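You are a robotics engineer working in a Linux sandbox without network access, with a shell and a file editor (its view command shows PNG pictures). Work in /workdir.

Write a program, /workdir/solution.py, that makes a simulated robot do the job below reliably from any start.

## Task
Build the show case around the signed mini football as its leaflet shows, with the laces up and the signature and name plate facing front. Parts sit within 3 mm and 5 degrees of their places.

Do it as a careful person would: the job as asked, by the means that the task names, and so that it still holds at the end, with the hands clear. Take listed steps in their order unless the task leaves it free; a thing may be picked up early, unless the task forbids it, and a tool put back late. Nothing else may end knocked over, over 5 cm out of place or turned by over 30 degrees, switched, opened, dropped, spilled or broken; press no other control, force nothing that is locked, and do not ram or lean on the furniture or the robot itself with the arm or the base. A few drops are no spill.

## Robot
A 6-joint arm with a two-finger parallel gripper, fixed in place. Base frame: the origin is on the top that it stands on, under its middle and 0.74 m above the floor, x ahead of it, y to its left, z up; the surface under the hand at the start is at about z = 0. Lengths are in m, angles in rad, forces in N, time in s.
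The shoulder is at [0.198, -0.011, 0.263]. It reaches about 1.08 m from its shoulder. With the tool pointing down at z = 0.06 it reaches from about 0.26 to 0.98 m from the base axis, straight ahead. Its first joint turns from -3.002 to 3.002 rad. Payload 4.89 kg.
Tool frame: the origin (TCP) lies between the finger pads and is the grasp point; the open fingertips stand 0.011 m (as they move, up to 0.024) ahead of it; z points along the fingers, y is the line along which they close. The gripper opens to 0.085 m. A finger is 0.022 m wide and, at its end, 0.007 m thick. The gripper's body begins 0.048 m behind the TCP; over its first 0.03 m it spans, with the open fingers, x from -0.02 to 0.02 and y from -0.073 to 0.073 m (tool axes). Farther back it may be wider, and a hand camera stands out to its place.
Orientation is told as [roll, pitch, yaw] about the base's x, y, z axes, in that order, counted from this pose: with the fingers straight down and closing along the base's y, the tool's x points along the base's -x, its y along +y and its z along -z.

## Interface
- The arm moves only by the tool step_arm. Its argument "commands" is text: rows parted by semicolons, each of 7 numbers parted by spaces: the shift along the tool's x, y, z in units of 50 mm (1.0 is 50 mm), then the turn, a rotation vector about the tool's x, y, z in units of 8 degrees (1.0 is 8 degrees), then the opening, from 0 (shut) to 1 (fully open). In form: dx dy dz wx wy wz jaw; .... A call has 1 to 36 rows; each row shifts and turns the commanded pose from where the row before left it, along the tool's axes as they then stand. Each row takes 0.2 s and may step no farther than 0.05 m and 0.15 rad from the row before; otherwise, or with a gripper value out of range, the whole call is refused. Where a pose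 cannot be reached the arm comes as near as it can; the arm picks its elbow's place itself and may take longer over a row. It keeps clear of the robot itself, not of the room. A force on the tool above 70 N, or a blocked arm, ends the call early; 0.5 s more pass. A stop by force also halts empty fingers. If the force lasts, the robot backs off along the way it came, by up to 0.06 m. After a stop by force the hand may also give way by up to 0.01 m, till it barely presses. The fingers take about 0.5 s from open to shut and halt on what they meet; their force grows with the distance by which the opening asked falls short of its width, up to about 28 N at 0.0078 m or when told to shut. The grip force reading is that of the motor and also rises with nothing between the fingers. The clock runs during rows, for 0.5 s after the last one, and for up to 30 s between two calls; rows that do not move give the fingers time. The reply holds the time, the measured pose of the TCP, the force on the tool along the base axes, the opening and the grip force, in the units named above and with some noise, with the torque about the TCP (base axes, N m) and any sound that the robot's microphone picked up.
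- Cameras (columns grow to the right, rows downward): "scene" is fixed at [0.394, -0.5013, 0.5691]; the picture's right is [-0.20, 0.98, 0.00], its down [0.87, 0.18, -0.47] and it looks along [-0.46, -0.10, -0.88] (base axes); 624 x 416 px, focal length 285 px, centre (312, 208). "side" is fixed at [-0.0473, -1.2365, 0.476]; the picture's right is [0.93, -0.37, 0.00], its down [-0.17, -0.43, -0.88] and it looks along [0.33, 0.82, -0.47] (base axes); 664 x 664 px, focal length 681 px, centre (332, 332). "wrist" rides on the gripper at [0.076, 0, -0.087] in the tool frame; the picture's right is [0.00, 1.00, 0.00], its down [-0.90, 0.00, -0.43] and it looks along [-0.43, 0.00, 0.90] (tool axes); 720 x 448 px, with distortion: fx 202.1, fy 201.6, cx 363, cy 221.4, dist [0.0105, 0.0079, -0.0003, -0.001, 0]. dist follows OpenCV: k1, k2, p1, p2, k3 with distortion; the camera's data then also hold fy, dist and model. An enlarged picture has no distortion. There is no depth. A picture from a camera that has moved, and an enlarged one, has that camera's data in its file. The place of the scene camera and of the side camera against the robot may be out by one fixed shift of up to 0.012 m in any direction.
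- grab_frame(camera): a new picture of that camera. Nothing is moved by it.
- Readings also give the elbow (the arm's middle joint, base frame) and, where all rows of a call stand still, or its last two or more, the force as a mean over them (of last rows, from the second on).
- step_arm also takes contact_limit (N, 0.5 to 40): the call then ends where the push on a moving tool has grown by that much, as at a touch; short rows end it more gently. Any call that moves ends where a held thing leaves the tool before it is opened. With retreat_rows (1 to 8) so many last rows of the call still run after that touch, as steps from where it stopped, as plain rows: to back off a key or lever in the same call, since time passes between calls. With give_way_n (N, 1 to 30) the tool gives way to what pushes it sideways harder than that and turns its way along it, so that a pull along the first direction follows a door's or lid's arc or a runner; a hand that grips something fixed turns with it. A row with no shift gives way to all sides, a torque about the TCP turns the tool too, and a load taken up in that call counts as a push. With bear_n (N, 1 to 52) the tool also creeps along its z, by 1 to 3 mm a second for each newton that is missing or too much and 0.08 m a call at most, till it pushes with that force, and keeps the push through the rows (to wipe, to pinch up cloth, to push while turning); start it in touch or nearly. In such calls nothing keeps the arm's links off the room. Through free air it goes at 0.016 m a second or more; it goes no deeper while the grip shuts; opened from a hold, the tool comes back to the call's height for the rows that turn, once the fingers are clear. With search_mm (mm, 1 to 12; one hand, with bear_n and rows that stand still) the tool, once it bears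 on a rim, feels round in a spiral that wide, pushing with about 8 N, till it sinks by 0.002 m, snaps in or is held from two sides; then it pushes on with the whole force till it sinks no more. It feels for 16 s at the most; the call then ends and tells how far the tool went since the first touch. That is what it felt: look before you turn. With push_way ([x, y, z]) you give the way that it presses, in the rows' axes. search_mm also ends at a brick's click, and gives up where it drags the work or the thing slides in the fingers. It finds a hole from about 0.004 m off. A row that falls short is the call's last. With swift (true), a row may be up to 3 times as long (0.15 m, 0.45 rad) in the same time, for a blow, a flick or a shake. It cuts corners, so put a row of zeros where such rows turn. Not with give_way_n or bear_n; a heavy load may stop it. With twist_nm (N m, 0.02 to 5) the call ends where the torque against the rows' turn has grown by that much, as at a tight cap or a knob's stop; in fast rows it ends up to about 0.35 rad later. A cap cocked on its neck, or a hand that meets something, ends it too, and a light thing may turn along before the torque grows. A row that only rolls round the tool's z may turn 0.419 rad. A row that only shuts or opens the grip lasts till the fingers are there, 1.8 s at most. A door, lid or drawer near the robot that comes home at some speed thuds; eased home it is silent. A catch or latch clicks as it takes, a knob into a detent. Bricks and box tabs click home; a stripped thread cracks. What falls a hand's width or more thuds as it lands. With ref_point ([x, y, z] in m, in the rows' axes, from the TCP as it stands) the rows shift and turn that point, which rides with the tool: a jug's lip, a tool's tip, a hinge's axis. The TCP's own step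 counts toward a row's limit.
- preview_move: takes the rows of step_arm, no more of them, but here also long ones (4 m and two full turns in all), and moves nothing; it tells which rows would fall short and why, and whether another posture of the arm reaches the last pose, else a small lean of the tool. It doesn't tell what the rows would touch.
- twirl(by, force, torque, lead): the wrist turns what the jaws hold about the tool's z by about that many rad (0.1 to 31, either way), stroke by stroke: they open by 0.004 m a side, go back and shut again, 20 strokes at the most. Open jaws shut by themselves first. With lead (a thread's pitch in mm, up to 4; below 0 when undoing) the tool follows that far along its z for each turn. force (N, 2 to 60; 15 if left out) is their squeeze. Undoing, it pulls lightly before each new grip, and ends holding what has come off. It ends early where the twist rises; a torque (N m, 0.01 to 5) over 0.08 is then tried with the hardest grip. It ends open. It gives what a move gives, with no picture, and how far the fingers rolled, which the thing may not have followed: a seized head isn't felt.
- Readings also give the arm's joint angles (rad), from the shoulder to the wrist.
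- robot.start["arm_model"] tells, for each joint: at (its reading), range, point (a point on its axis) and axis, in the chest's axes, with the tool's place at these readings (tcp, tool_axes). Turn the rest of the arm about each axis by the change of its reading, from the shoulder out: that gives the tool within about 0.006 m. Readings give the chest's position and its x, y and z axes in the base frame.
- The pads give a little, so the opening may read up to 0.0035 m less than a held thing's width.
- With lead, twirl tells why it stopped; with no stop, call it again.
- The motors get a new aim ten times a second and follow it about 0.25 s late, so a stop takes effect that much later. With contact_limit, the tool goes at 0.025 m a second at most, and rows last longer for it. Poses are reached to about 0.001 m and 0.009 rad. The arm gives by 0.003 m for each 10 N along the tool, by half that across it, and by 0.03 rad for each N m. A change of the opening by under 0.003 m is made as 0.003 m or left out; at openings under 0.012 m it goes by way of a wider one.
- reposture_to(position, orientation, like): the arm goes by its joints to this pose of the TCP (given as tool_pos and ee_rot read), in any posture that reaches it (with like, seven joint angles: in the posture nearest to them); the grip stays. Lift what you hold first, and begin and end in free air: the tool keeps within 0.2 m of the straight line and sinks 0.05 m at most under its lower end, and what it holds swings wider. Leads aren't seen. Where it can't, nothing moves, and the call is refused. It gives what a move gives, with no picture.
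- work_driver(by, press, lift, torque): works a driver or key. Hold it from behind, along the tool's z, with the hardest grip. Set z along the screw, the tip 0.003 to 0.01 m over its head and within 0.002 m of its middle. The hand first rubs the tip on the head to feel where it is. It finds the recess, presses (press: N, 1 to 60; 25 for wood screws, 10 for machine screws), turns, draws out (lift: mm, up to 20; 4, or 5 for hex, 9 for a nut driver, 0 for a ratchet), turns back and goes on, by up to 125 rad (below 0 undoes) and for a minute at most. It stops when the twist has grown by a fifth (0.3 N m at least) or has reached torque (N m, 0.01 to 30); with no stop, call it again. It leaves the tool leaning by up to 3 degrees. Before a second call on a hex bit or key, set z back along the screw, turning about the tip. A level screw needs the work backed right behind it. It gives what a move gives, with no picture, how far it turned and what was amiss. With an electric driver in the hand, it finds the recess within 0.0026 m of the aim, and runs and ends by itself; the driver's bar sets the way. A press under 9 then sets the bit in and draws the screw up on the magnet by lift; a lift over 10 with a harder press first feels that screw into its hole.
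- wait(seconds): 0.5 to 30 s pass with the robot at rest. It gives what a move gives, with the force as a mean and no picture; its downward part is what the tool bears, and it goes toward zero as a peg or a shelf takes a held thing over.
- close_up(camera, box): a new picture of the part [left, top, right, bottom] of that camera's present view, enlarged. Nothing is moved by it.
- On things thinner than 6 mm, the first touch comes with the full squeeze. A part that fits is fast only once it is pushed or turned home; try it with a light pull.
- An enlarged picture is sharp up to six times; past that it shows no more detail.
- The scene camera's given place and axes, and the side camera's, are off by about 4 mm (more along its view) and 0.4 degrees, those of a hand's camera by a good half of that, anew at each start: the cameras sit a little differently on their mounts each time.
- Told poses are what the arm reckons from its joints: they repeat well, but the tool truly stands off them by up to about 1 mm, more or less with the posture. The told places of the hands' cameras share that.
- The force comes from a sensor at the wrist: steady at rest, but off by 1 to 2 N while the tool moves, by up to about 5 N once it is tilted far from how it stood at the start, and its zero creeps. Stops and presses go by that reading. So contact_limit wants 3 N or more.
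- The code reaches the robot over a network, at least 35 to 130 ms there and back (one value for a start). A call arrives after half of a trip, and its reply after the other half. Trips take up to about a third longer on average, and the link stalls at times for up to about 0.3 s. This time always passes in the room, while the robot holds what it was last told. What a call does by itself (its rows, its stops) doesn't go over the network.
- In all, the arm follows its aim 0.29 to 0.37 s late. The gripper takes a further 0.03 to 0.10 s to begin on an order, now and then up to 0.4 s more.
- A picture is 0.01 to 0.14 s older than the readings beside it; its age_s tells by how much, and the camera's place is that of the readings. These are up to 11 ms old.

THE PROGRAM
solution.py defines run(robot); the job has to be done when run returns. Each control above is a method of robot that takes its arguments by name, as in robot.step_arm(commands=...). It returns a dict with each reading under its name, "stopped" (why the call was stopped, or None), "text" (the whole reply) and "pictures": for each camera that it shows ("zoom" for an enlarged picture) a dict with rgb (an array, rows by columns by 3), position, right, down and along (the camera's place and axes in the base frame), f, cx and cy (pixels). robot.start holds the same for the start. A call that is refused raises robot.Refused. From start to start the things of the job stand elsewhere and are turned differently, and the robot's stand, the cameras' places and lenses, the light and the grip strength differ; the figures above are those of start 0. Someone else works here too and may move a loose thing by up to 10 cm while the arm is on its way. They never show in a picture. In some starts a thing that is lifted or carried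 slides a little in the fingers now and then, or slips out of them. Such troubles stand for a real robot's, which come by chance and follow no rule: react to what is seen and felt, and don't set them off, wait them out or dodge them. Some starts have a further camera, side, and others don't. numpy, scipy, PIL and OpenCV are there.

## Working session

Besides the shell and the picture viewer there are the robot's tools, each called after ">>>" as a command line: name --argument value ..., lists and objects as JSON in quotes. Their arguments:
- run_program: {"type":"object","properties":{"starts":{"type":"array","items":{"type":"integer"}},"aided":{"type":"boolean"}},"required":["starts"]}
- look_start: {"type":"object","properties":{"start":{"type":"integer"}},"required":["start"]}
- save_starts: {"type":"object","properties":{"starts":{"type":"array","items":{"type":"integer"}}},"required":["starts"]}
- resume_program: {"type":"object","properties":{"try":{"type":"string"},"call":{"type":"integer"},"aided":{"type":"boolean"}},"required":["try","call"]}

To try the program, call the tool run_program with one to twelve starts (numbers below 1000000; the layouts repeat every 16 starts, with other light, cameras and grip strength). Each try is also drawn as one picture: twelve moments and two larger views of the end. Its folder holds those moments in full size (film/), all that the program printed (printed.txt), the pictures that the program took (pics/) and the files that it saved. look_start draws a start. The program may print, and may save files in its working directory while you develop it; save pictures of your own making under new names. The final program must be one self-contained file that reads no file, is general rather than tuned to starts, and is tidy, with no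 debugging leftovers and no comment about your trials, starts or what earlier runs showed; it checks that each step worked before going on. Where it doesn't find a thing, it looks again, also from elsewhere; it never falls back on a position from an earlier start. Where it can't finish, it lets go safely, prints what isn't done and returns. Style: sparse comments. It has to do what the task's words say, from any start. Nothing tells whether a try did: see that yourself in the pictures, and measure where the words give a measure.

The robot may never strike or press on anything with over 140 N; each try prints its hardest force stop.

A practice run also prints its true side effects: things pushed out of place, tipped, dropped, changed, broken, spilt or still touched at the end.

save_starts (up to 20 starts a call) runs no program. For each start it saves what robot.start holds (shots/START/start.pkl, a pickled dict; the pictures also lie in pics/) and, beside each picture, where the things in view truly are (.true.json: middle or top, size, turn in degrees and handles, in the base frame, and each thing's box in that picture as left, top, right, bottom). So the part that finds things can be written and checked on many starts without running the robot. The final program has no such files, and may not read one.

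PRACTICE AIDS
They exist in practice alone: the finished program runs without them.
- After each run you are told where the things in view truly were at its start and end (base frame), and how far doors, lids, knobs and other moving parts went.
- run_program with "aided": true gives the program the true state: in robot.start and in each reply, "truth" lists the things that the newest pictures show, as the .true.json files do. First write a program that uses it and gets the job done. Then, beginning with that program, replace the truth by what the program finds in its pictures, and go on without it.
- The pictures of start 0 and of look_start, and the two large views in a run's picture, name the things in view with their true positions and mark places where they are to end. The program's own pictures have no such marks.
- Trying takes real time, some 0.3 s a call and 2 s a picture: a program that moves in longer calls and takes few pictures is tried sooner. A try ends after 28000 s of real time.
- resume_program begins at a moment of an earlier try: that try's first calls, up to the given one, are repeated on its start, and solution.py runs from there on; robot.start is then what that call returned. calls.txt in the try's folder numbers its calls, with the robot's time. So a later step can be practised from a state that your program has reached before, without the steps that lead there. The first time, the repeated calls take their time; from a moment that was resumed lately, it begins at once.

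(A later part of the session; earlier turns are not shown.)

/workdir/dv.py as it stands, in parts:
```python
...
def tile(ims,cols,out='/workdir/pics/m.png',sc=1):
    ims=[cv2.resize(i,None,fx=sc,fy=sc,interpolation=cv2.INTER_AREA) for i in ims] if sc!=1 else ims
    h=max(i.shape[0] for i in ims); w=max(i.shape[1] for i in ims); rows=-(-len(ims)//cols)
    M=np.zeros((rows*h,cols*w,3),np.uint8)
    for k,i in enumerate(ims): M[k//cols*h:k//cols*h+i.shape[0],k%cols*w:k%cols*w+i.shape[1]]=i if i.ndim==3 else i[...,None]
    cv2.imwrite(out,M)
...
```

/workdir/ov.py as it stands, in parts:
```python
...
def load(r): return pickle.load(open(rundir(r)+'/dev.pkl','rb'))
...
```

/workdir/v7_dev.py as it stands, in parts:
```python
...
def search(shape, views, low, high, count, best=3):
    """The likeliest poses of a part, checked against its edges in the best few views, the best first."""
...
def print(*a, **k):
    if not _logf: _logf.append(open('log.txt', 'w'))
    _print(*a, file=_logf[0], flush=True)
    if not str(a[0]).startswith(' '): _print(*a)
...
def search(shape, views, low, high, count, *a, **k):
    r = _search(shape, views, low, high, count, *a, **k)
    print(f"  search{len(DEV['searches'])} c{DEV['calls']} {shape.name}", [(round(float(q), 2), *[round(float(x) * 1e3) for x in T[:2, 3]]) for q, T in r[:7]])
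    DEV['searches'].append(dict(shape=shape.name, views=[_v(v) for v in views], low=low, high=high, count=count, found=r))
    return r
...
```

```bash
cd /workdir && cat t_bar.py && echo ------- && cat t_bar2.py && echo ------ && cat drops.py && echo ----- && cat dev_hook.py && echo ----- && cat dev_drop.py && echo ----- && cat dev_drop1.py && cat ed.py lg sm.py
```

```text
from drops import *
import time
P=dict(sig=3.0,sat=0.8,end=0.5,met=1,cell=4)
def grain(view, T=None):
    rgb = cv2.GaussianBlur(view.rgb, (0, 0), 0.7)
    slope = cv2.Sobel(np.log(rgb + 10), -1, 1, 0) + 1j * cv2.Sobel(np.log(rgb + 10), -1, 0, 1)
    square = (slope ** 2).sum(-1)
    square = square / (np.abs(square) + P['sat'])
    m = np.dstack([square.real, square.imag, metal(rgb)]).astype(np.float32)
    m = cv2.GaussianBlur(m, (0, 0), P['sig'] * MM * view.f / view.eye[2])
    return m[..., :2] * m[..., 2:] ** P['met']
def bars(views, low, high, count):
    c=P['cell']*MM
    grid = np.stack(np.meshgrid(np.arange(low[0], high[0], c), np.arange(low[1], high[1], c), np.arange(8, 95, 4) * MM), -1)
    grid = grid.reshape(-1, grid.shape[2], 3)
    maps = [grain(v) for v in views]
    def at(view, image, points):
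        return view.sample(view.project(points), image) @ (1, 1j)
    normals, strengths = [], []
    for view, image in zip(views, maps):
        line = at(view, image, grid).ravel()
        across = np.sqrt(line + 1e-9)
        tangent = np.c_[-across.imag, across.real] @ view.frame[:3, :2].T
        normals.append(unit(np.cross(tangent, grid.reshape(-1, 3) - view.eye)) * np.abs(across)[:, None])
        strengths.append(np.abs(line))
    keep = np.argsort(-np.prod(np.array(strengths)+.02, axis=0))[:20000]
    middles, normals = grid.reshape(-1, 3)[keep], np.array(normals)[:, keep]
    axes = np.linalg.eigh(np.einsum("vni,vnj->nij", normals, normals))[1][..., 0]
    steps = np.arange(-60, 61, 6) * MM
    weights = np.where(np.abs(steps) < .043, 1 / 15, -P['end'] / 4 * (np.abs(steps) > .05))
    score = 1
    for view, image in zip(views, maps):
        points = middles[:, None] + steps[:, None] * axes[:, None]
        way = unit(view.project(middles + MM * axes) - view.project(middles)) @ (1, 1j)
        along = -(at(view, image, points) / way[:, None] ** 2).real
        score = score * (np.maximum(np.maximum(along, 0) @ weights, 0) + .02)
    score = score ** (1 / len(views)) * (middles[:, 2] - .0445 * np.abs(axes[:, 2]) > -.004)
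    found = []
    for _ in range(count):
        k = score.argmax(); x = axes[k]; y = unit(np.cross(Z, x)); T = pose(middles[k]); T[:3, :3] = np.c_[x, y, np.cross(x, y)]
        found.append((score[k], T))
        score = score * ((np.linalg.norm(middles - middles[k], axis=1) > .015) | (np.abs(axes @ x) < .95))
    return found
if __name__=='__main__':
  for a in sys.argv[1:]: k,v=a.split('='); P[k]=float(v)
  for r,d,t in cases():
    if d['shape']!='post' or (t['centre'][2]>.052 and t['centre'][2]<.055 and abs(t['centre'][0]-.275)>.045 and abs(t['centre'][0]-.275)<.055): continue
    V=[r.view(v) for v in d['views']]; t0=time.time()
    F=bars(V,d['at'][:2]-.17,d['at'][:2]+.17,20)
    e=[np.linalg.norm(T[:3,3]-t['centre']) for s,T in F]; k=next((i for i in range(20) if e[i]<.02),int(np.argmin(e)))
    print(r.name[4:],np.round(np.array(t['centre'])*1e3),t.get('tilt'),'rank',k,'score %.2f top %.2f'%(F[k][0],F[0][0]),'err',np.round((F[k][1][:3,3]-t['centre'])*1e3),'tilt %.0f'%np.degrees(np.arccos(abs(F[k][1][2,0]))),'%.1fs'%(time.time()-t0))
-------
from t_bar import *
def refine(views,T):
    looks=looks_at(LYING_POST,views)
    T,s=fit(looks,T,[.01,.006,.012,.05,.15,.1],[.012,.004,.012,0,.06,.03],reaches=ROUGH[:2])
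    return best_of(fit(looks,T@pose(turn=roll*X),[.005,.003,.005,.3,.1,.1],[.004,.002,.003,0,0,0],reaches=ROUGH[1:]) for roll in (0,.5,-.5))
for a in sys.argv[1:]: k,v=a.split('='); P[k]=float(v)
for r,d,t in cases():
    if d['shape']!='post': continue
    V=[r.view(v) for v in d['views']]; t0=time.time()
    posts=[u['centre'] for v in d['views'] for u in r.D['truth'].get(v['id'],[]) if 'post' in u['name']]
    F=[(s,*refine(V,T)) for s,T in bars(V,d['at'][:2]-.17,d['at'][:2]+.17,12)]
    true=[(sh,s,T) for s,T,sh in F if np.linalg.norm(T[:3,3]-t['centre'])<.02]
    false=sorted([(round(sh,2),round(float(s),2)) for s,T,sh in F if min(np.linalg.norm(T[:3,3]-p) for p in posts)>.04],reverse=True)[:2]
    out=''
    if true: sh,s,T=max(true,key=lambda x:x[0]); out=f"{sh:.2f} {s:.2f} err {np.round((T[:3,3]-t['centre'])*1e3,1)} tilt {np.degrees(np.arccos(abs(T[2,0]))):.0f}"
    print(r.name[9:],np.round(np.array(t['centre'])*1e3),t.get('tilt'),out,'false',false,'%.0fs'%(time.time()-t0))
------
from data import *
def cases(pat='03[67]_*'):
    for r in runs(pat):
        seen=[]
        for d in r.D.get('drops',[]):
            tr=[t for v in d['views'] for t in r.D['truth'].get(v['id'],[]) if 'centre' in t and d['shape'] in t['name']]
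            if d['shape']=='post':
                new=[t for t in tr if not any(n=='post' and np.linalg.norm(T[:3,3]-t['centre'])<.008 for n,T,_,_ in d['parts']) and not any(math.dist(t['centre'],s)<.012 for s in seen)]
            else: new=tr
            t=min(new,key=lambda t:math.dist(t['centre'][:2],d['at'][:2])) if new else None
            if t and d['shape']=='post': seen.append(t['centre'])
            yield r,d,t
if __name__=='__main__':
    for r,d,t in cases():
        print(r.name,d['shape'],d['call'],np.round(d['at']*1e3),t and (np.round(np.array(t['centre'])*1e3),t['yaw'],t.get('tilt')),len(d['views']))
-----


# ---- practice only
import pickle, traceback, os, inspect as _i, time as _time
np.set_printoptions(precision=2, suppress=True, linewidth=200)
def show(T): return f"{np.round(T[:3,3]*1e3,1)} {np.round(np.degrees(Rotation.from_matrix(T[:3,:3]).as_euler('xyz')),1)}"
_print = print
_logf = []
def print(*a, **k):
    if not _logf: _logf.append(open('log.txt', 'w'))
    _print(*a, file=_logf[0], flush=True)
    if not str(a[0]).startswith(' '): _print(*a)
DEV = dict(truth={}, fits=[], calls=0, job=None, searches=[], log=[], held=[], lines=[])
def _v(v): return dict(id=v.id, frame=v.frame, cover=v.cover, gains=DEV['job'].camera.gains)
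_fit = fit
def fit(looks, T, prior, spans=None, frame=None, reaches=FINE):
    k = dict(reaches=reaches)
    R, share = _fit(looks, T, prior, spans, frame, **k)
    if not looks: return R, share
    shape = looks[0][0]; views = [l[2] for l in looks if l[0] is shape]
    who = [f.function for f in _i.stack(0)[1:7] if f.function not in ('measure', '<lambda>', '<genexpr>', 'best_of', '<listcomp>')][0]
    if who != 'search':
        F = T if frame is None else frame
        tr = [t for t in DEV['truth'].get(DEV['calls'], []) if 'centre' in t and np.linalg.norm(np.array(t['centre']) - R[:3, 3]) < .02 and shape.name.split()[-1] in t['name'] and 'board' not in t['name']]
        if who == 'measure_held': DEV['held'].append(share)
        (DEV['lines'].append if who == 'measure_held' else print)(f"  fit{len(DEV['fits'])} c{DEV['calls']} {who} {shape.name} {share:.2f} by {show(inv(F) @ R @ inv(T) @ F)} -> {show(R)}" + (
              f" ERR {np.round((R[:3,3]-tr[0]['centre']) * 1e3,1)} yaw {tr[0]['yaw']} tilt {tr[0].get('tilt')}" if tr else ''))
        DEV['fits'].append(dict(shape=shape.name, T0=T, T=R, share=share, prior=prior, spans=spans, frame=frame, who=who, k=k, views=[_v(v) for v in views]))
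    return R, share
_search = search
def search(shape, views, low, high, count, *a, **k):
    r = _search(shape, views, low, high, count, *a, **k)
    print(f"  search{len(DEV['searches'])} c{DEV['calls']} {shape.name}", [(round(float(q), 2), *[round(float(x) * 1e3) for x in T[:2, 3]]) for q, T in r[:7]])
    DEV['searches'].append(dict(shape=shape.name, views=[_v(v) for v in views], low=low, high=high, count=count, found=r))
    return r
_vinit = View.__init__
def _init(self, picture, *a, **k):
    _vinit(self, picture, *a, **k); self.id = DEV['calls']
View.__init__ = _init
class Spy:
    def __init__(s, robot): s.r = robot; s.start = robot.start if 'wrist' in robot.start.get('pictures', {}) else {**robot.start, **robot.wait(seconds=0.5), **robot.grab_frame(camera='wrist')}; s.Refused = robot.Refused
    def __getattr__(s, name):
        def call(**k):
            DEV['calls'] += 1
            try: r = getattr(s.r, name)(**k)
            except s.Refused as e: print('  REFUSED', DEV['calls'], name, str(e)[:200]); raise
            if r.get('stopped'): print('  STOP', DEV['calls'], r['stopped'], r.get('ft_force'), r.get('tool_pos'))
            if name == 'preview_move' and 'every row is in reach' not in r['text']: print('  PREVIEW', DEV['calls'], r['text'][:300].replace('\n', ' | '))
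            if r.get('truth'): DEV['truth'][DEV['calls']] = r['truth']
            if name == 'step_arm':
                DEV['log'].append((DEV['calls'], k, {a: r.get(a) for a in ('clock','tool_pos','ee_rot','ft_force','torque','grip_width','gripper_force','stopped','joint angles')}))
                for line in r['text'].splitlines():
                    if line.split(':')[0] not in ('clock','tool_pos','ee_rot','ft_force','torque','grip_width','gripper_force','joint angles','elbow','chest position','chest axes','joints allow a turn about the tool\'s z of') and 'mean' not in line: print('  TEXT', DEV['calls'], line[:200])
            return r
        return call
_settle = Arm.settle
def settle(self, goal, points, tolerance):
    n = DEV['calls']; r = _settle(self, goal, points, tolerance)
    off = (apply(self.pose, points) - apply(goal, points))
    print(f"  settle {r} {DEV['calls']-n} calls, off {np.round(off.mean(0)*1e3,2)} max {np.linalg.norm(off[:,:2],axis=1).max()*1e3:.2f} tilt {np.round(turn_of(goal@inv(self.pose))*1e3,1)}")
    return r
Arm.settle = settle
_feel = Arm.feel_down
def feel(self, distance, limit):
    z = self.pose[2, 3]; n = len(DEV['log']); r = _feel(self, distance, limit); h = DEV['job'].hold
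    print(f"  feel c{DEV['calls']} to {distance*1e3:.1f} -> {r} went {(z-self.pose[2,3])*1e3:.1f}", [tuple(l[2]['ft_force']) for l in DEV['log'][n-1:]][-3:],
          'rel', show(inv(DEV['job'].bench.base.pose @ h.place) @ self.pose @ h.in_hand) if h else '')
    return r
Arm.feel_down = feel
_grip = Arm.grip
def grip(self, width):
    _grip(self, width); print(f"  grip c{DEV['calls']} {width*1e3:.1f} -> {self.width*1e3:.1f}", DEV['log'][-1][2]['gripper_force'], self.force, 'tool', show(self.pose @ DOWN), 't', DEV['log'][-1][2]['clock'])
Arm.grip = grip
_mh = Job.measure_held
def measure_held(self, *a, **k):
    DEV['held'], DEV['lines'] = [], []; before = self.arm.pose @ self.hold.in_hand; part = self.hold.part
    try: _mh(self, *a, **k)
    finally:
        n = len(DEV['held']); k = [i for i in range(n) if DEV['fits'][i - n]['T'] is part.pose]
        if k: print(DEV['lines'][k[0]], 'slid %.1f' % ((before - part.pose)[2, 3] * 1e3), k[0], np.round(DEV['held'], 2))
Job.measure_held = measure_held
_jinit = Job.__init__
def jinit(self, robot): DEV['job'] = self; _jinit(self, robot)
Job.__init__ = jinit
_run = run
def run(robot):
    try: _run(Spy(robot))
    except Exception: print(traceback.format_exc())
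    finally:
        try: DEV['end'] = [t for c in ('wrist', 'scene') for t in robot.grab_frame(camera=c).get('truth', [])]
        except Exception: pass
        DEV['mount'] = DEV['job'].camera.mount
        pickle.dump({k: v for k, v in DEV.items() if k != 'job'}, open('dev.pkl', 'wb'))
        print(' mount', show(DEV['job'].camera.mount), 'gains', DEV['job'].camera.gains, 'calls', DEV['calls'])
-----

# ---- practice only: parts are let go on their way, and pictures are kept of how they land
def drop(self, step, s):
    hold, arm = self.hold, self.arm
    goal = shifted(self.bench.base.pose @ hold.place, (step.entry + MEASURING_HEIGHT) * Z) @ inv(hold.in_hand)
    rows = arm.rows(route(arm.pose, goal), .04, .14)
    k = int(s * len(rows)); rows = (rows + [[0] * 7] * 2)[:k + 3]
    for r in rows[k:]: r[6] = (hold.width + 6 * MM) / FULL_OPENING
    arm.jaw = rows[-1][6]
    for i in range(0, len(rows), 36): arm.read(arm.robot.step_arm(commands=arm.text(rows[i:i + 36])))
    return k
def ring(self, middle):
    views = []
    grid = np.array(list(itertools.product((-.16, 0, .16), (-.16, 0, .16), (0, 0.06)))) + np.r_[middle[:2], 0]
    for a in np.radians([20, 140, 260]):
        with contextlib.suppress(NoViewpoint):
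            views.append(self.camera.look_from(np.r_[middle[:2] + .1 * np.array([math.cos(a), math.sin(a)]), .37], grid))
    return views
def build(self):
    self.arm.come_forward(); self.bench.survey(); rng = np.random.default_rng(int(self.camera.gains[0] * 1e6)); DEV['drops'] = []
    def record(step, part):
        self.hold = None; at = self.arm.pose[:3, 3].copy(); c = DEV['calls']
        self.arm.go(shifted(self.arm.pose, .035 * Z)); views = ring(self, at)
        DEV['drops'].append(dict(shape=step.shape.name, call=c, views=[_v(v) for v in views], at=at, truth=DEV['truth'].get(DEV['calls']),
                                 parts=[(p.shape.name, p.pose, p.built_in, p.holder) for p in self.bench.parts if p is not part], boards=self.bench.boards, fixtures=list(self.bench.fixtures)))
        return views, at[:2] - .17, at[:2] + .17
    for step in STEPS[:7]:
        try:
            part = self.bench.fetch(step.shape); self.take(part, step)
            if step.shape is CRADLE:
                drop(self, step, rng.uniform(.1, .95)); part.pose = self.arm.pose @ self.hold.in_hand
                self.bench.take_stock(*record(step, part))
                part = self.bench.fetch(step.shape); self.take(part, step)
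            if step.shape is POST:
                drop(self, step, rng.uniform(.1, .95)); record(step, part); self.bench.parts.remove(part)
            else: self.put(step)
        except Trouble as t:
            print('trouble', step.shape.name, t); self.hold = None; self.arm.grip(.05); self.arm.go(shifted(self.arm.pose, .05 * Z))
            if part in self.bench.parts and step.shape is POST: self.bench.parts.remove(part)
Job.build = build
-----

# ---- practice only: the first post is let go on its way
_put = Job.put
def put(self, step):
    if step.shape is POST and DEV.setdefault('dropped', 0) < 2 and self.hold.part.shape is POST and step in (STEPS[3], STEPS[5]):
        DEV['dropped'] += 1; hold = self.hold
        goal = shifted(self.bench.base.pose @ hold.place, (step.entry + MEASURING_HEIGHT) * Z) @ inv(hold.in_hand)
        up = shifted(self.arm.pose, (TRAVEL_Z - self.arm.pose[2, 3]) * Z); s = (.5, .75)[DEV['dropped'] - 1]
        self.arm.go(up); mid = shifted(up, s * (goal - up)[:3, 3] * (1, 1, 0))
        rows = self.arm.rows([mid], .04, .14)
        for r in rows[-2:]: r[6] = .4
        self.arm.read(self.arm.robot.step_arm(commands=self.arm.text(rows))); self.arm.grip(0)
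        raise Trouble('dropped on purpose')
    _put(self, step)
Job.put = put
del STEPS[7:]
def sub(f,*pairs):
    f='/workdir/'+f; s=open(f).read()
    for a,b in pairs:
        assert s.count(a)==1,(f,a,s.count(a)); s=s.replace(a,b)
    open(f,'w').write(s)
def between(f,a,b,new):
    f='/workdir/'+f; s=open(f).read(); i=s.index(a); j=s.index(b,i+1) if b else len(s)
    open(f,'w').write(s[:i]+new+s[j:])
#!/bin/bash
grep -v "PREVIEW\|<genexpr>" /workdir/runs/$1/log.txt | sed 's/  */ /g; s/\[ /[/g' | cut -c1-${2:-200}
from data import *
PL={}
for s in STEPS: PL.setdefault(s.shape,[]).append(s.place)
for d in sorted(glob.glob('/workdir/runs/'+sys.argv[1]),key=lambda d:(d.split('_start')[0],int(d.split('start')[1]))):
    out=[]; 
    for l in open(d+'/log.txt'):
        w=l.replace('[',' ').replace(']',' ').split()
        if not w: continue
        if w[0].startswith('fit') and w[2] in ('take','pick_up'): name=''.join(x[0] for x in w[3:w.index('by')-1]) if w[w.index('by')-2]=='pane' else w[w.index('by')-2][:4]
        if w[0]=='grip' and w[2]=='0.0': out.append(' '+name)
        if w[0]=='settle': out.append('.')
        if 'measure_held' in l and 'slid' in l:
            i=w.index('by'); v=[float(x) for x in w[i+1:i+7]]; sl=float(w[w.index('slid')+1])
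            if abs(sl)>1.8 or abs(v[4])>1.5: out.append(f"({sl:.0f}"+(f"/{v[4]:.0f}d" if abs(v[4])>1.5 else '')+')')
        if 'STOP' in l: out.append(f"[OUT z{float(w[-1])*1e3:.0f}]" if 'left the tool' in l else '[stop]')
        if l.startswith('trying again') and 'left the tool' not in l: out.append('<'+l[14:].strip()[:40]+'>')
        if l.startswith(('stopped','Traceback')): out.append(' !!'+l.strip()[:60])
    D=pickle.load(open(d+'/dev.pkl','rb')); E=[]
    for t in D.get('end',[]):
        if t['name'] in NAMES and not any(u['name']==t['name'] and math.dist(u['centre'],t['centre'])<.005 for u in E): E.append(t)
    res=''
    b=[t for t in E if NAMES[t['name']] is BASE]
    if b:
        B=flat(*b[0]['centre'],math.radians(b[0]['yaw'])); worst=[]
        for t in E:
            sh=NAMES[t['name']]
            if sh in PL:
                per=360/len(sh.turns) if sh not in (BALL,PLATE) else 360
                e=min((np.linalg.norm((B@P)[:3,3]-t['centre'])*1e3,abs((t['yaw']-math.degrees(yaw_of(B@P))+per/2)%per-per/2)) for P in PL[sh])
                worst.append((max(e[0]/3,e[1]/5,t.get('tilt',0)/5),sh.name,e,t.get('tilt',0)))
        w=max(worst); res=f"n={len(worst)} worst {w[1]} {w[2][0]:.1f}mm {w[2][1]:.0f}deg tilt {w[3]}"+(' FAIL' if w[0]>1 else '')
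    print(os.path.basename(d),D['calls'],res,'\n   ',''.join(out))
```

```bash
cd /workdir && ls && ls runs* tries* 2>/dev/null | tail -50
```

```text
data.py
dev_collect.py
dev_drop.py
dev_drop1.py
dev_hook.py
dev_one.py
dev_res.py
dev_tilt.py
dev_truth.py
dev_try.py
drops.py
dv.py
ed.py
lg
lib0.py
log.txt
meas.py
meas_base.py
mk.sh
mo.py
mont.py
ov.py
pics
reach_an.py
refit.py
runs
sf.py
shots
slides.py
sm.py
solution.py
src
start0
t1.py
t2.py
t3.py
t4.py
t5.py
t_a.py
t_bar.py
t_bar2.py
t_chk.py
t_draw.py
t_face.py
t_feel.py
t_find.py
t_find2.py
t_hand.py
t_held.py
t_held2.py
t_lay.py
t_lying.py
t_post.py
t_s.py
t_under.py
tl.py
tools_list.py
v4
v5_dev.py
v6_dev.py
v7_dev.py
v7_src
019_start41
019_start42
019_start44
021_start13
022_start13
023_start7
024_start12
025_start14
025_start15
025_start33
025_start34
025_start35
025_start36
025_start38
025_start39
025_start41
025_start42
025_start43
025_start44
026_start38
027_start38
028_start14
028_start39
028_start41
029_start38
030_start38
031_start39
032_start39
033_start39
034_start46
035_start47
035_start48
035_start49
035_start50
035_start52
035_start53
035_start54
035_start55
035_start56
035_start57
035_start58
035_start59
036_start47
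037_start48
037_start49
037_start52
037_start54
037_start55
037_start56
037_start58
```

```bash
cd /workdir && cat data.py dv.py && python3 - <<'E'
import json,glob
f=sorted(glob.glob('shots/*/pics/*scene*.true.json'))[:1]
print(f)
for t in json.load(open(f[0])) if isinstance(json.load(open(f[0])),list) else json.load(open(f[0])).get('things',[]): print({k:v for k,v in t.items() if k!='box'})
E
python3 drops.py
```

```text
from dv import *
import functools
SH={s.name:s for s in (BOARD,BASE,CRADLE,BALL,PLATE,POST,SHORT_PANE,LONG_PANE,LID)}
NAMES = {"show case base": BASE, "ball cradle": CRADLE, "signed mini football": BALL, "grooved post": POST, "long clear pane": LONG_PANE,
         "short clear pane": SHORT_PANE, "show case lid": LID, "name plate": PLATE, "pane board": BOARD, "football board": BOARD}
class Run:
    def __init__(s,d):
        s.d=d if '/' in d else sorted(glob.glob(f'/workdir/runs/{d}'))[-1]; s.D=pickle.load(open(s.d+'/dev.pkl','rb')); s.name=os.path.basename(s.d)
        s.z=sorted(glob.glob(f"{s.d}/pics/*_zoom.png"),key=lambda f:int(os.path.basename(f).split('_')[0]))
        s.ids=[int(l.split()[0]) for l in open(s.d+'/calls.txt') if 'close_up' in l]
        s.fits=s.D['fits']; s.gains=s.fits[-1]['views'][0]['gains'] if s.fits else np.ones(3)
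    def view(s,v,gains=None):
        w=View(loadpic(s.z[s.ids.index(v['id'])]),v['gains'] if gains is None else gains,cover=v['cover']); w.frame=v['frame']; return w
    def views(s,f): return [s.view(v) for v in f['views']]
    def scan(s):
        V=[s.view(v,s.gains) for v in s.D['scan']]
        return V
def runs(pat): return [Run(d) for d in sorted(glob.glob('/workdir/runs/'+pat),key=lambda d:int(d.split('start')[1]))]
import glob,json,pickle,os,sys
exec(''.join(open(f).read() for f in sorted(glob.glob('/workdir/src/[a-z]_*.py'))))
np.set_printoptions(precision=2,suppress=True,linewidth=200)
def show(T): return f"{np.round(T[:3,3]*1e3,2)} {np.round(np.degrees(Rotation.from_matrix(T[:3,:3]).as_euler('xyz')),2)}"
def draw(view,items,sc=1,gain=1.0):
    im=np.clip(view.rgb*gain,0,255).astype(np.uint8)[...,::-1].copy()
    im=cv2.resize(im,None,fx=sc,fy=sc,interpolation=cv2.INTER_CUBIC)
    for shape,T in items:
        e=Edges(shape,T,view,.6*MM)
        if not e.count: continue
        o,s=e.peaks(max(.4*MM,e.pixel)); uv=(view.project(e.points)+.5)*sc-.5
        for p,oo,ss in zip(uv,o,s):
            ok=abs(oo)<max(.35*MM,.8*e.pixel) and ss>.2
            cv2.circle(im,tuple(np.rint(p*16).astype(int)),20,(0,255,0) if ok else (0,0,255),-1,cv2.LINE_AA,4)
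    return im
def tile(ims,cols,out='/workdir/pics/m.png',sc=1):
    ims=[cv2.resize(i,None,fx=sc,fy=sc,interpolation=cv2.INTER_AREA) for i in ims] if sc!=1 else ims
    h=max(i.shape[0] for i in ims); w=max(i.shape[1] for i in ims); rows=-(-len(ims)//cols)
    M=np.zeros((rows*h,cols*w,3),np.uint8)
    for k,i in enumerate(ims): M[k//cols*h:k//cols*h+i.shape[0],k%cols*w:k%cols*w+i.shape[1]]=i if i.ndim==3 else i[...,None]
    cv2.imwrite(out,M)
def loadpic(f):
    d={k:(np.array(v) if isinstance(v,list) else v) for k,v in json.load(open(f[:-4]+'.json')).items()}
    d['rgb']=cv2.imread(f)[...,::-1].copy(); return d
['shots/0/pics/000_scene.true.json']
{'name': 'show case base', 'centre': [0.204, -0.512, 0.011], 'size': [0.16, 0.144, 0.022], 'yaw': -91.0, 'tilt': 0, 'foot_top_z': [0.0, 0.022]}
{'name': 'ball cradle', 'centre': [0.234, -0.335, 0.017], 'size': [0.057, 0.042, 0.016], 'yaw': -105.0, 'tilt': 0, 'foot_top_z': [0.009, 0.025]}
{'name': 'signed mini football', 'centre': [0.367, -0.329, 0.035], 'size': [0.094, 0.052, 0.052], 'yaw': -90.0, 'tilt': 0, 'foot_top_z': [0.009, 0.061]}
{'name': 'grooved post', 'centre': [0.225, -0.785, 0.054], 'size': [0.015, 0.015, 0.089], 'yaw': -90.0, 'tilt': 0, 'foot_top_z': [0.009, 0.098]}
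{'name': 'grooved post', 'centre': [0.225, -0.847, 0.054], 'size': [0.015, 0.015, 0.089], 'yaw': -90.0, 'tilt': 0, 'foot_top_z': [0.009, 0.098]}
{'name': 'grooved post', 'centre': [0.325, -0.785, 0.054], 'size': [0.015, 0.015, 0.089], 'yaw': -90.0, 'tilt': 0, 'foot_top_z': [0.009, 0.098]}
{'name': 'grooved post', 'centre': [0.325, -0.847, 0.054], 'size': [0.015, 0.015, 0.089], 'yaw': -90.0, 'tilt': 0, 'foot_top_z': [0.009, 0.098]}
{'name': 'long clear pane', 'centre': [0.364, -0.683, 0.046], 'size': [0.115, 0.003, 0.074], 'yaw': -90.0, 'tilt': 2, 'foot_top_z': [0.009, 0.083]}
{'name': 'short clear pane', 'centre': [0.19, -0.683, 0.046], 'size': [0.081, 0.003, 0.074], 'yaw': -90.0, 'tilt': 2, 'foot_top_z': [0.009, 0.083]}
{'name': 'short clear pane', 'centre': [0.306, -0.683, 0.046], 'size': [0.081, 0.003, 0.074], 'yaw': -90.0, 'tilt': 2, 'foot_top_z': [0.009, 0.083]}
{'name': 'long clear pane', 'centre': [0.248, -0.683, 0.046], 'size': [0.115, 0.003, 0.074], 'yaw': -90.0, 'tilt': 2, 'foot_top_z': [0.009, 0.083]}
{'name': 'show case lid', 'centre': [0.243, -0.203, 0.025], 'size': [0.149, 0.115, 0.032], 'yaw': -90.0, 'tilt': 0, 'foot_top_z': [0.009, 0.041]}
{'name': 'name plate', 'centre': [0.365, -0.194, 0.022], 'size': [0.07, 0.003, 0.026], 'yaw': -90.0, 'tilt': 0, 'foot_top_z': [0.009, 0.035]}
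{'name': 'pane board', 'centre': [0.275, -0.745, 0.012], 'size': [0.26, 0.23, 0.023], 'yaw': -90.0, 'tilt': 0, 'foot_top_z': [0.0, 0.023]}
{'name': 'leaflet', 'centre': [0.55, -0.51, 0.133], 'size': [0.42, 0.193, 0.265], 'yaw': -95.0, 'tilt': 0, 'foot_top_z': [0.0, 0.265]}
036_start47 cradle 51 [ 280. -441.  210.] (array([ 209., -387.,   21.]), -112.0, 90) 3
036_start47 post 207 [ 337. -527.  144.] (array([ 332., -566.,   25.]), 81.0, 102) 3
036_start47 post 232 [ 249. -513.  211.] (array([ 207., -622.,   52.]), -88.0, 25) 3
036_start47 post 275 [ 337. -640.  210.] (array([ 301., -696.,   25.]), 90.0, 99) 3
036_start47 post 298 [ 243. -612.  209.] (array([ 215., -669.,   17.]), -170.0, 90) 3
037_start48 cradle 50 [ 225. -406.  210.] (array([ 234., -334.,   17.]), -107.0, 0) 3
037_start48 post 203 [ 205. -672.  210.] (array([ 225., -785.,   54.]), -90.0, 0) 3
037_start48 post 246 [ 260. -450.  143.] (array([ 260., -451.,   53.]), -91.0, 0) 3
037_start48 post 289 [ 209. -767.  210.] (array([ 225., -847.,   54.]), -90.0, 0) 3
037_start48 post 348 [ 261. -574.  146.] (array([ 278., -607.,   30.]), -143.0, 89) 3
037_start49 cradle 55 [ 201. -332.  210.] (array([ 190., -304.,   17.]), -126.0, 0) 3
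037_start52 cradle 47 [ 243. -518.  209.] (array([ 202., -554.,   30.]), 70.0, 0) 3
037_start52 post 270 [ 198. -458.  144.] (array([ 241., -428.,    8.]), -94.0, 90) 3
037_start52 post 340 [ 197. -581.  145.] (array([ 180., -516.,   39.]), -180.0, 99) 3
037_start52 post 384 [ 251. -734.  211.] (array([ 293., -766.,   17.]), -80.0, 90) 3
037_start54 cradle 69 [ 121. -357.  210.] (array([ 115., -286.,    8.]), 116.0, 0) 3
037_start54 post 189 [ 289. -581.  210.] (array([ 325., -685.,   54.]), -90.0, 0) 3
037_start54 post 215 [ 294. -349.  142.] (array([ 374., -337.,    8.]), 77.0, 90) 3
037_start54 post 258 [ 190. -461.  210.] (array([ 198., -522.,   17.]), -135.0, 90) 3
037_start55 cradle 47 [ 237. -428.  210.] (array([ 209., -455.,   30.]), 167.0, 0) 3
037_start55 post 223 [ 203. -472.  211.] (array([ 213., -580.,   54.]), -93.0, 0) 3
037_start55 post 249 [ 211. -348.  180.] (array([ 214., -417.,   67.]), -96.0, 0) 3
037_start55 post 272 [ 322. -456.  146.] (array([ 312., -496.,   30.]), -96.0, 89) 3
037_start56 cradle 51 [ 227. -501.  209.] (array([ 142., -493.,    8.]), 77.0, 0) 3
037_start56 post 234 [ 296. -719.  210.] (array([ 325., -785.,   54.]), -90.0, 0) 3
037_start56 post 277 [ 225. -666.  209.] (array([ 225., -785.,   54.]), -89.0, 0) 3
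037_start56 post 336 [ 347. -555.  148.] (array([ 361., -515.,   30.]), 4.0, 90) 3
037_start56 post 379 [ 273. -695.  210.] (array([ 237., -812.,   54.]), -90.0, 0) 3
037_start58 cradle 49 [ 190. -348.  210.] (array([ 181., -452.,   30.]), 104.0, 0) 3
037_start58 post 226 [ 216. -544.  209.] (array([ 223., -592.,   17.]), 78.0, 90) 3
037_start58 post 249 [ 245. -688.  210.] (array([ 325., -735.,   54.]), -90.0, 0) 3
037_start58 post 292 [ 219. -552.  209.] (array([ 277., -553.,   26.]), 174.0, 77) 3
```

View /workdir/start0/pics/000_side.png

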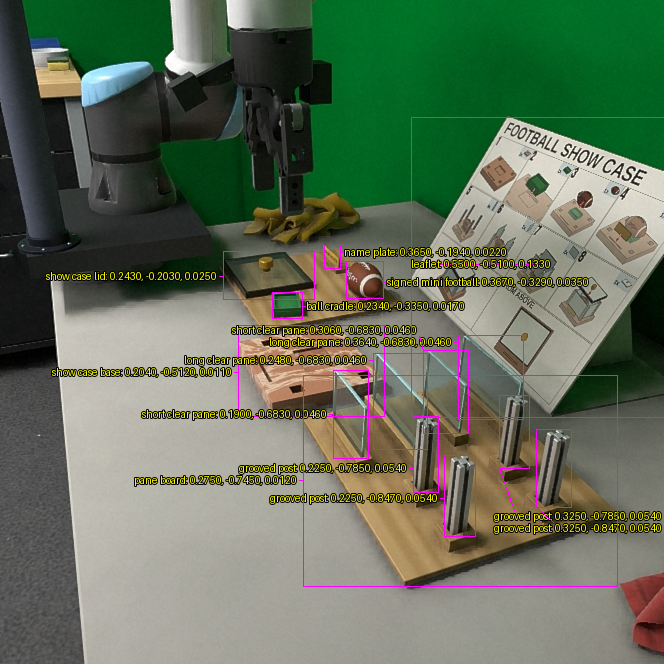

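```bash
cd /workdir && python3 - <<'E'
from dv import *
fs=sorted(glob.glob('shots/*/pics/000_scene.png'),key=lambda f:int(f.split('/')[1]))
print(len(fs))
tile([cv2.imread(f) for f in fs[:40]],8,sc=0.33)
E
grep -l "left the tool" runs/*/log.txt | wc -l; grep -H "STOP.*left the tool" runs/*/log.txt | sed 's/runs\///; s/\/log.txt//; s/the thing.*tool//' | cut -c1-150
```

```text
25
18
015_start6:  STOP 352 stopped in row 7: the held thing left the tool; the commanded pose is now the measured one [-0.2, 0.1, -0.5] [0.2755, -0.5366, 0
017_start2:  STOP 1406 stopped in row 8: the held thing left the tool; the commanded pose is now the measured one [-0.4, -0.1, 0.0] [0.3091, -0.6845, 
017_start2:  STOP 1600 stopped in row 7: the held thing left the tool; the commanded pose is now the measured one [-0.9, 0.2, -0.3] [0.2323, -0.1989, 
017_start2:  STOP 1737 stopped in row 10: the held thing left the tool; the commanded pose is now the measured one [-0.6, 0.1, 0.1] [0.4025, -0.2171, 
017_start6:  STOP 703 stopped in row 14: the held thing left the tool; the commanded pose is now the measured one [0.2, 0.5, 0.6] [0.2339, -0.4492, 0.
018_start12:  STOP 588 stopped in row 8: the held thing left the tool; the commanded pose is now the measured one [-0.3, -0.1, 0.0] [0.2556, -0.1514, 
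018_start3:  STOP 551 stopped in row 13: the held thing left the tool; the commanded pose is now the measured one [0.2, 0.5, 1.0] [0.2585, -0.1105, 0.
018_start4:  STOP 380 stopped in row 12: the held thing left the tool; the commanded pose is now the measured one [1.5, -0.1, 0.3] [0.2858, -0.5801, 0
024_start12:  STOP 232 stopped in row 5: the held thing left the tool; the commanded pose is now the measured one [-0.1, -0.4, 0.3] [0.2782, -0.6759, 
025_start15:  STOP 628 stopped in row 6: the held thing left the tool; the commanded pose is now the measured one [-0.1, -0.8, 0.7] [0.2355, -0.1953, 
025_start33:  STOP 172 stopped in row 7: the held thing left the tool; the commanded pose is now the measured one [0.6, 0.0, -0.3] [0.2256, -0.7351, 0
025_start33:  STOP 194 stopped in row 3: the held thing left the tool; the commanded pose is now the measured one [-0.6, -0.4, 0.6] [0.2298, -0.7083, 
025_start36:  STOP 61 stopped in row 9: the held thing left the tool; the commanded pose is now the measured one [0.2, 0.6, -1.1] [0.0762, -0.5716, 0.
025_start42:  STOP 460 stopped in row 11: the held thing left the tool; the commanded pose is now the measured one [0.7, 0.1, -0.1] [0.3079, -0.6322, 
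025_start44:  STOP 290 stopped in row 7: the held thing left the tool; the commanded pose is now the measured one [-0.3, 0.6, -0.4] [0.2254, -0.7963, 
034_start46:  STOP 504 stopped in row 12: the held thing left the tool; the commanded pose is now the measured one [0.4, 0.1, -0.4] [0.3075, -0.683, 0
035_start54:  STOP 288 stopped in row 14: the held thing left the tool; the commanded pose is now the measured one [0.1, 0.1, 0.3] [0.1885, -0.4618, 0
035_start56:  STOP 372 stopped in row 4: the held thing left the tool; the commanded pose is now the measured one [-0.8, 0.6, 0.3] [0.3197, -0.7506, 0
035_start56:  STOP 468 stopped in row 7: the held thing left the tool; the commanded pose is now the measured one [-0.1, 0.5, -0.1] [0.2749, -0.815, 0
035_start57:  STOP 124 stopped in row 7: the held thing left the tool; the commanded pose is now the measured one [0.0, 0.0, -0.1] [0.3459, -0.2008, 0
035_start58:  STOP 108 stopped in row 7: the held thing left the tool; the commanded pose is now the measured one [-0.4, 0.2, -0.2] [0.3676, -0.1515, 
037_start58:  STOP 49 stopped in row 6: the held thing left the tool; the commanded pose is now the measured one [-0.2, -0.2, 0.5] [0.1897, -0.3481, 0
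```

View /workdir/pics/m.png

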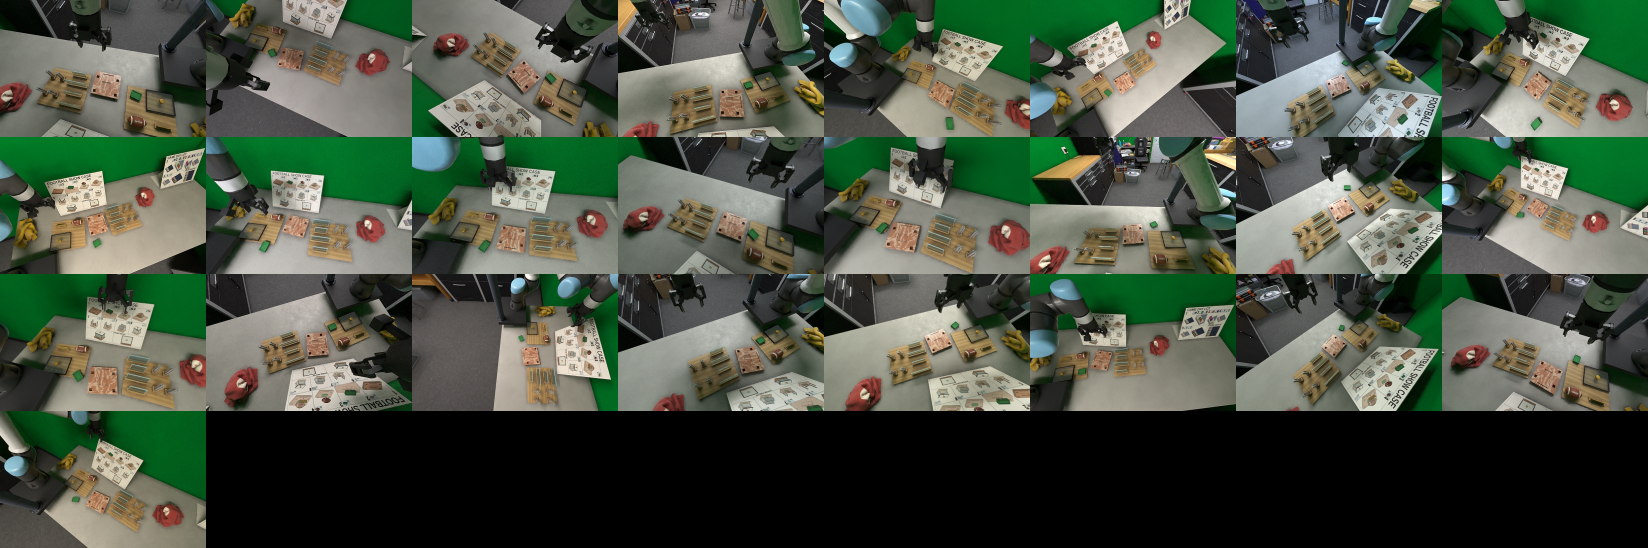

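```bash
cd /workdir && for d in runs/02[5-9]* runs/03*; do n=$(grep -c "search.* cradle" $d/log.txt); if [ $n -gt 1 ]; then echo "== $d"; grep "search.* cradle" $d/log.txt | cut -c1-110 | tail -n +2 | head -4; fi; done 2>/dev/null | head -90
```

```text
== runs/025_start36
  search9 c49 cradle [(0.87, 76, -572), (0.08, 104, -555), (0.07, 48, -589), (0.05, 62, -549), (0.04, 89, -593
  search13 c69 cradle [(0.94, 77, -567), (0.09, 100, -548), (0.07, 51, -589), (0.05, 62, -549), (0.04, 95, -58
== runs/025_start38
  search9 c70 cradle []
  search11 c79 cradle [(0.01, 189, 55)]
  search18 c116 cradle [(0.2, 723, -1023), (0.19, 723, -49), (0.13, 722, -681), (0.13, 723, -1000), (0.11, 723
== runs/027_start38
  search9 c43 cradle [(0.04, 184, 54), (0.02, 197, 36), (0.0, 164, 70)]
  search16 c52 cradle []
  search17 c89 cradle [(0.02, 218, 51), (0.01, 190, 63), (0.01, 211, 22)]
== runs/029_start38
  search9 c43 cradle [(0.03, 185, 52), (0.02, 194, 37), (0.0, 162, 71)]
  search10 c43 cradle []
  search20 c52 cradle [(0.22, 141, -101), (0.15, 132, -173), (0.15, 136, -126), (0.11, 89, -188), (0.09, 74, -
  search21 c52 cradle [(0.35, 82, -167), (0.12, 137, -95), (0.12, 131, -165), (0.11, 133, -138), (0.06, 139, -
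== runs/030_start38
  search9 c43 cradle [(0.02, 186, 54), (0.01, 194, 37)]
  search10 c43 cradle []
  search20 c52 cradle [(0.16, 144, -93), (0.14, 132, -171), (0.12, 142, -121), (0.1, 89, -189), (0.07, 70, -18
  search21 c52 cradle [(0.28, 81, -167), (0.11, 130, -165), (0.09, 136, -97), (0.06, 134, -131), (0.05, 96, -2
== runs/035_start55
  search9 c51 cradle [(0.92, 38, -456), (0.1, 14, -447), (0.07, 68, -466), (0.05, 46, -434), (0.03, 29, -481)]
  search10 c51 cradle [(0.98, 38, -456)]
== runs/036_start47
  search9 c61 cradle [(0.05, 206, -382), (0.03, 193, -372), (0.02, 217, -399), (0.01, 186, -410)]
  search10 c61 cradle [(0.06, 222, -392)]
  search12 c70 cradle [(0.06, 209, -384), (0.05, 231, -382), (0.03, 190, -388), (0.02, 194, 38), (0.01, 188, 6
  search13 c70 cradle [(0.05, 225, -384)]
== runs/037_start48
  search9 c60 cradle [(0.81, 234, -334), (0.09, 243, -304), (0.09, 225, -362), (0.05, 259, -342), (0.04, 205, 
  search10 c60 cradle [(0.75, 234, -334), (0.05, 242, -305)]
== runs/037_start49
  search9 c65 cradle [(0.82, 189, -303), (0.06, 206, -280), (0.06, 172, -326), (0.05, 164, -285), (0.03, 212, 
  search10 c65 cradle [(0.66, 188, -302)]
== runs/037_start52
  search9 c57 cradle [(0.39, 201, -555), (0.07, 187, -551), (0.03, 211, -525), (0.03, 196, -580), (0.03, 221, 
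  search10 c57 cradle [(0.26, 199, -557)]
  search13 c66 cradle [(0.4, 202, -555), (0.15, 452, 130), (0.11, 511, 135), (0.1, 485, 134), (0.07, 197, -577
  search14 c66 cradle [(0.3, 201, -554), (0.16, 454, 132), (0.09, 477, 131), (0.05, 508, 131)]
== runs/037_start54
  search9 c79 cradle [(0.82, 115, -286), (0.05, 99, -258), (0.05, 129, -315), (0.04, 140, -274), (0.03, 88, -3
  search10 c79 cradle [(0.72, 115, -286)]
== runs/037_start55
  search9 c57 cradle [(0.38, 210, -457), (0.04, 182, -451), (0.04, 239, -464), (0.04, 213, -439), (0.02, 207, 
  search10 c57 cradle [(0.29, 209, -458)]
  search13 c66 cradle [(0.4, 208, -452), (0.05, 205, -471), (0.05, 237, -460), (0.04, 210, -428), (0.03, 182, 
  search14 c66 cradle [(0.26, 207, -454)]
== runs/037_start56
  search9 c61 cradle [(0.8, 142, -493), (0.07, 148, -466), (0.05, 134, -525), (0.05, 159, -496), (0.03, 112, -
  search10 c61 cradle [(0.8, 142, -493)]
== runs/037_start58
  search9 c59 cradle [(0.48, 183, -452), (0.07, 189, -477), (0.06, 167, -457), (0.03, 176, -422), (0.03, 209, 
  search10 c59 cradle [(0.41, 183, -452)]
  search11 c68 cradle [(0.29, 181, -452), (0.07, 174, -427), (0.05, 186, -483), (0.03, 153, -456), (0.03, 209,
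  search12 c68 cradle [(0.32, 180, -453), (0.04, 211, -451)]
```

```bash
cd /workdir && grep -H "STOP.*left the tool" runs/*/log.txt | sed 's/runs\///; s/\/log.txt//; s/stopped in row \([0-9]*\).*\] \[/row \1 [/' | cut -c1-150; grep -c . runs/035_start54/log.txt
```

```text
015_start6:  STOP 352 row 7 [0.2755, -0.5366, 0.2096]
017_start2:  STOP 1406 row 8 [0.3091, -0.6845, 0.141]
017_start2:  STOP 1600 row 7 [0.2323, -0.1989, 0.1009]
017_start2:  STOP 1737 row 10 [0.4025, -0.2171, 0.3891]
017_start6:  STOP 703 row 14 [0.2339, -0.4492, 0.3318]
018_start12:  STOP 588 row 8 [0.2556, -0.1514, 0.1029]
018_start3:  STOP 551 row 13 [0.2585, -0.1105, 0.1361]
018_start4:  STOP 380 row 12 [0.2858, -0.5801, 0.1448]
024_start12:  STOP 232 row 5 [0.2782, -0.6759, 0.2099]
025_start15:  STOP 628 row 6 [0.2355, -0.1953, 0.0865]
025_start33:  STOP 172 row 7 [0.2256, -0.7351, 0.1344]
025_start33:  STOP 194 row 3 [0.2298, -0.7083, 0.2096]
025_start36:  STOP 61 row 9 [0.0762, -0.5716, 0.0776]
025_start42:  STOP 460 row 11 [0.3079, -0.6322, 0.1489]
025_start44:  STOP 290 row 7 [0.2254, -0.7963, 0.1375]
034_start46:  STOP 504 row 12 [0.3075, -0.683, 0.1482]
035_start54:  STOP 288 row 14 [0.1885, -0.4618, 0.144]
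035_start56:  STOP 372 row 4 [0.3197, -0.7506, 0.2099]
035_start56:  STOP 468 row 7 [0.2749, -0.815, 0.0711]
035_start57:  STOP 124 row 7 [0.3459, -0.2008, 0.0915]
035_start58:  STOP 108 row 7 [0.3676, -0.1515, 0.0869]
037_start58:  STOP 49 row 6 [0.1897, -0.3481, 0.2105]
615
```

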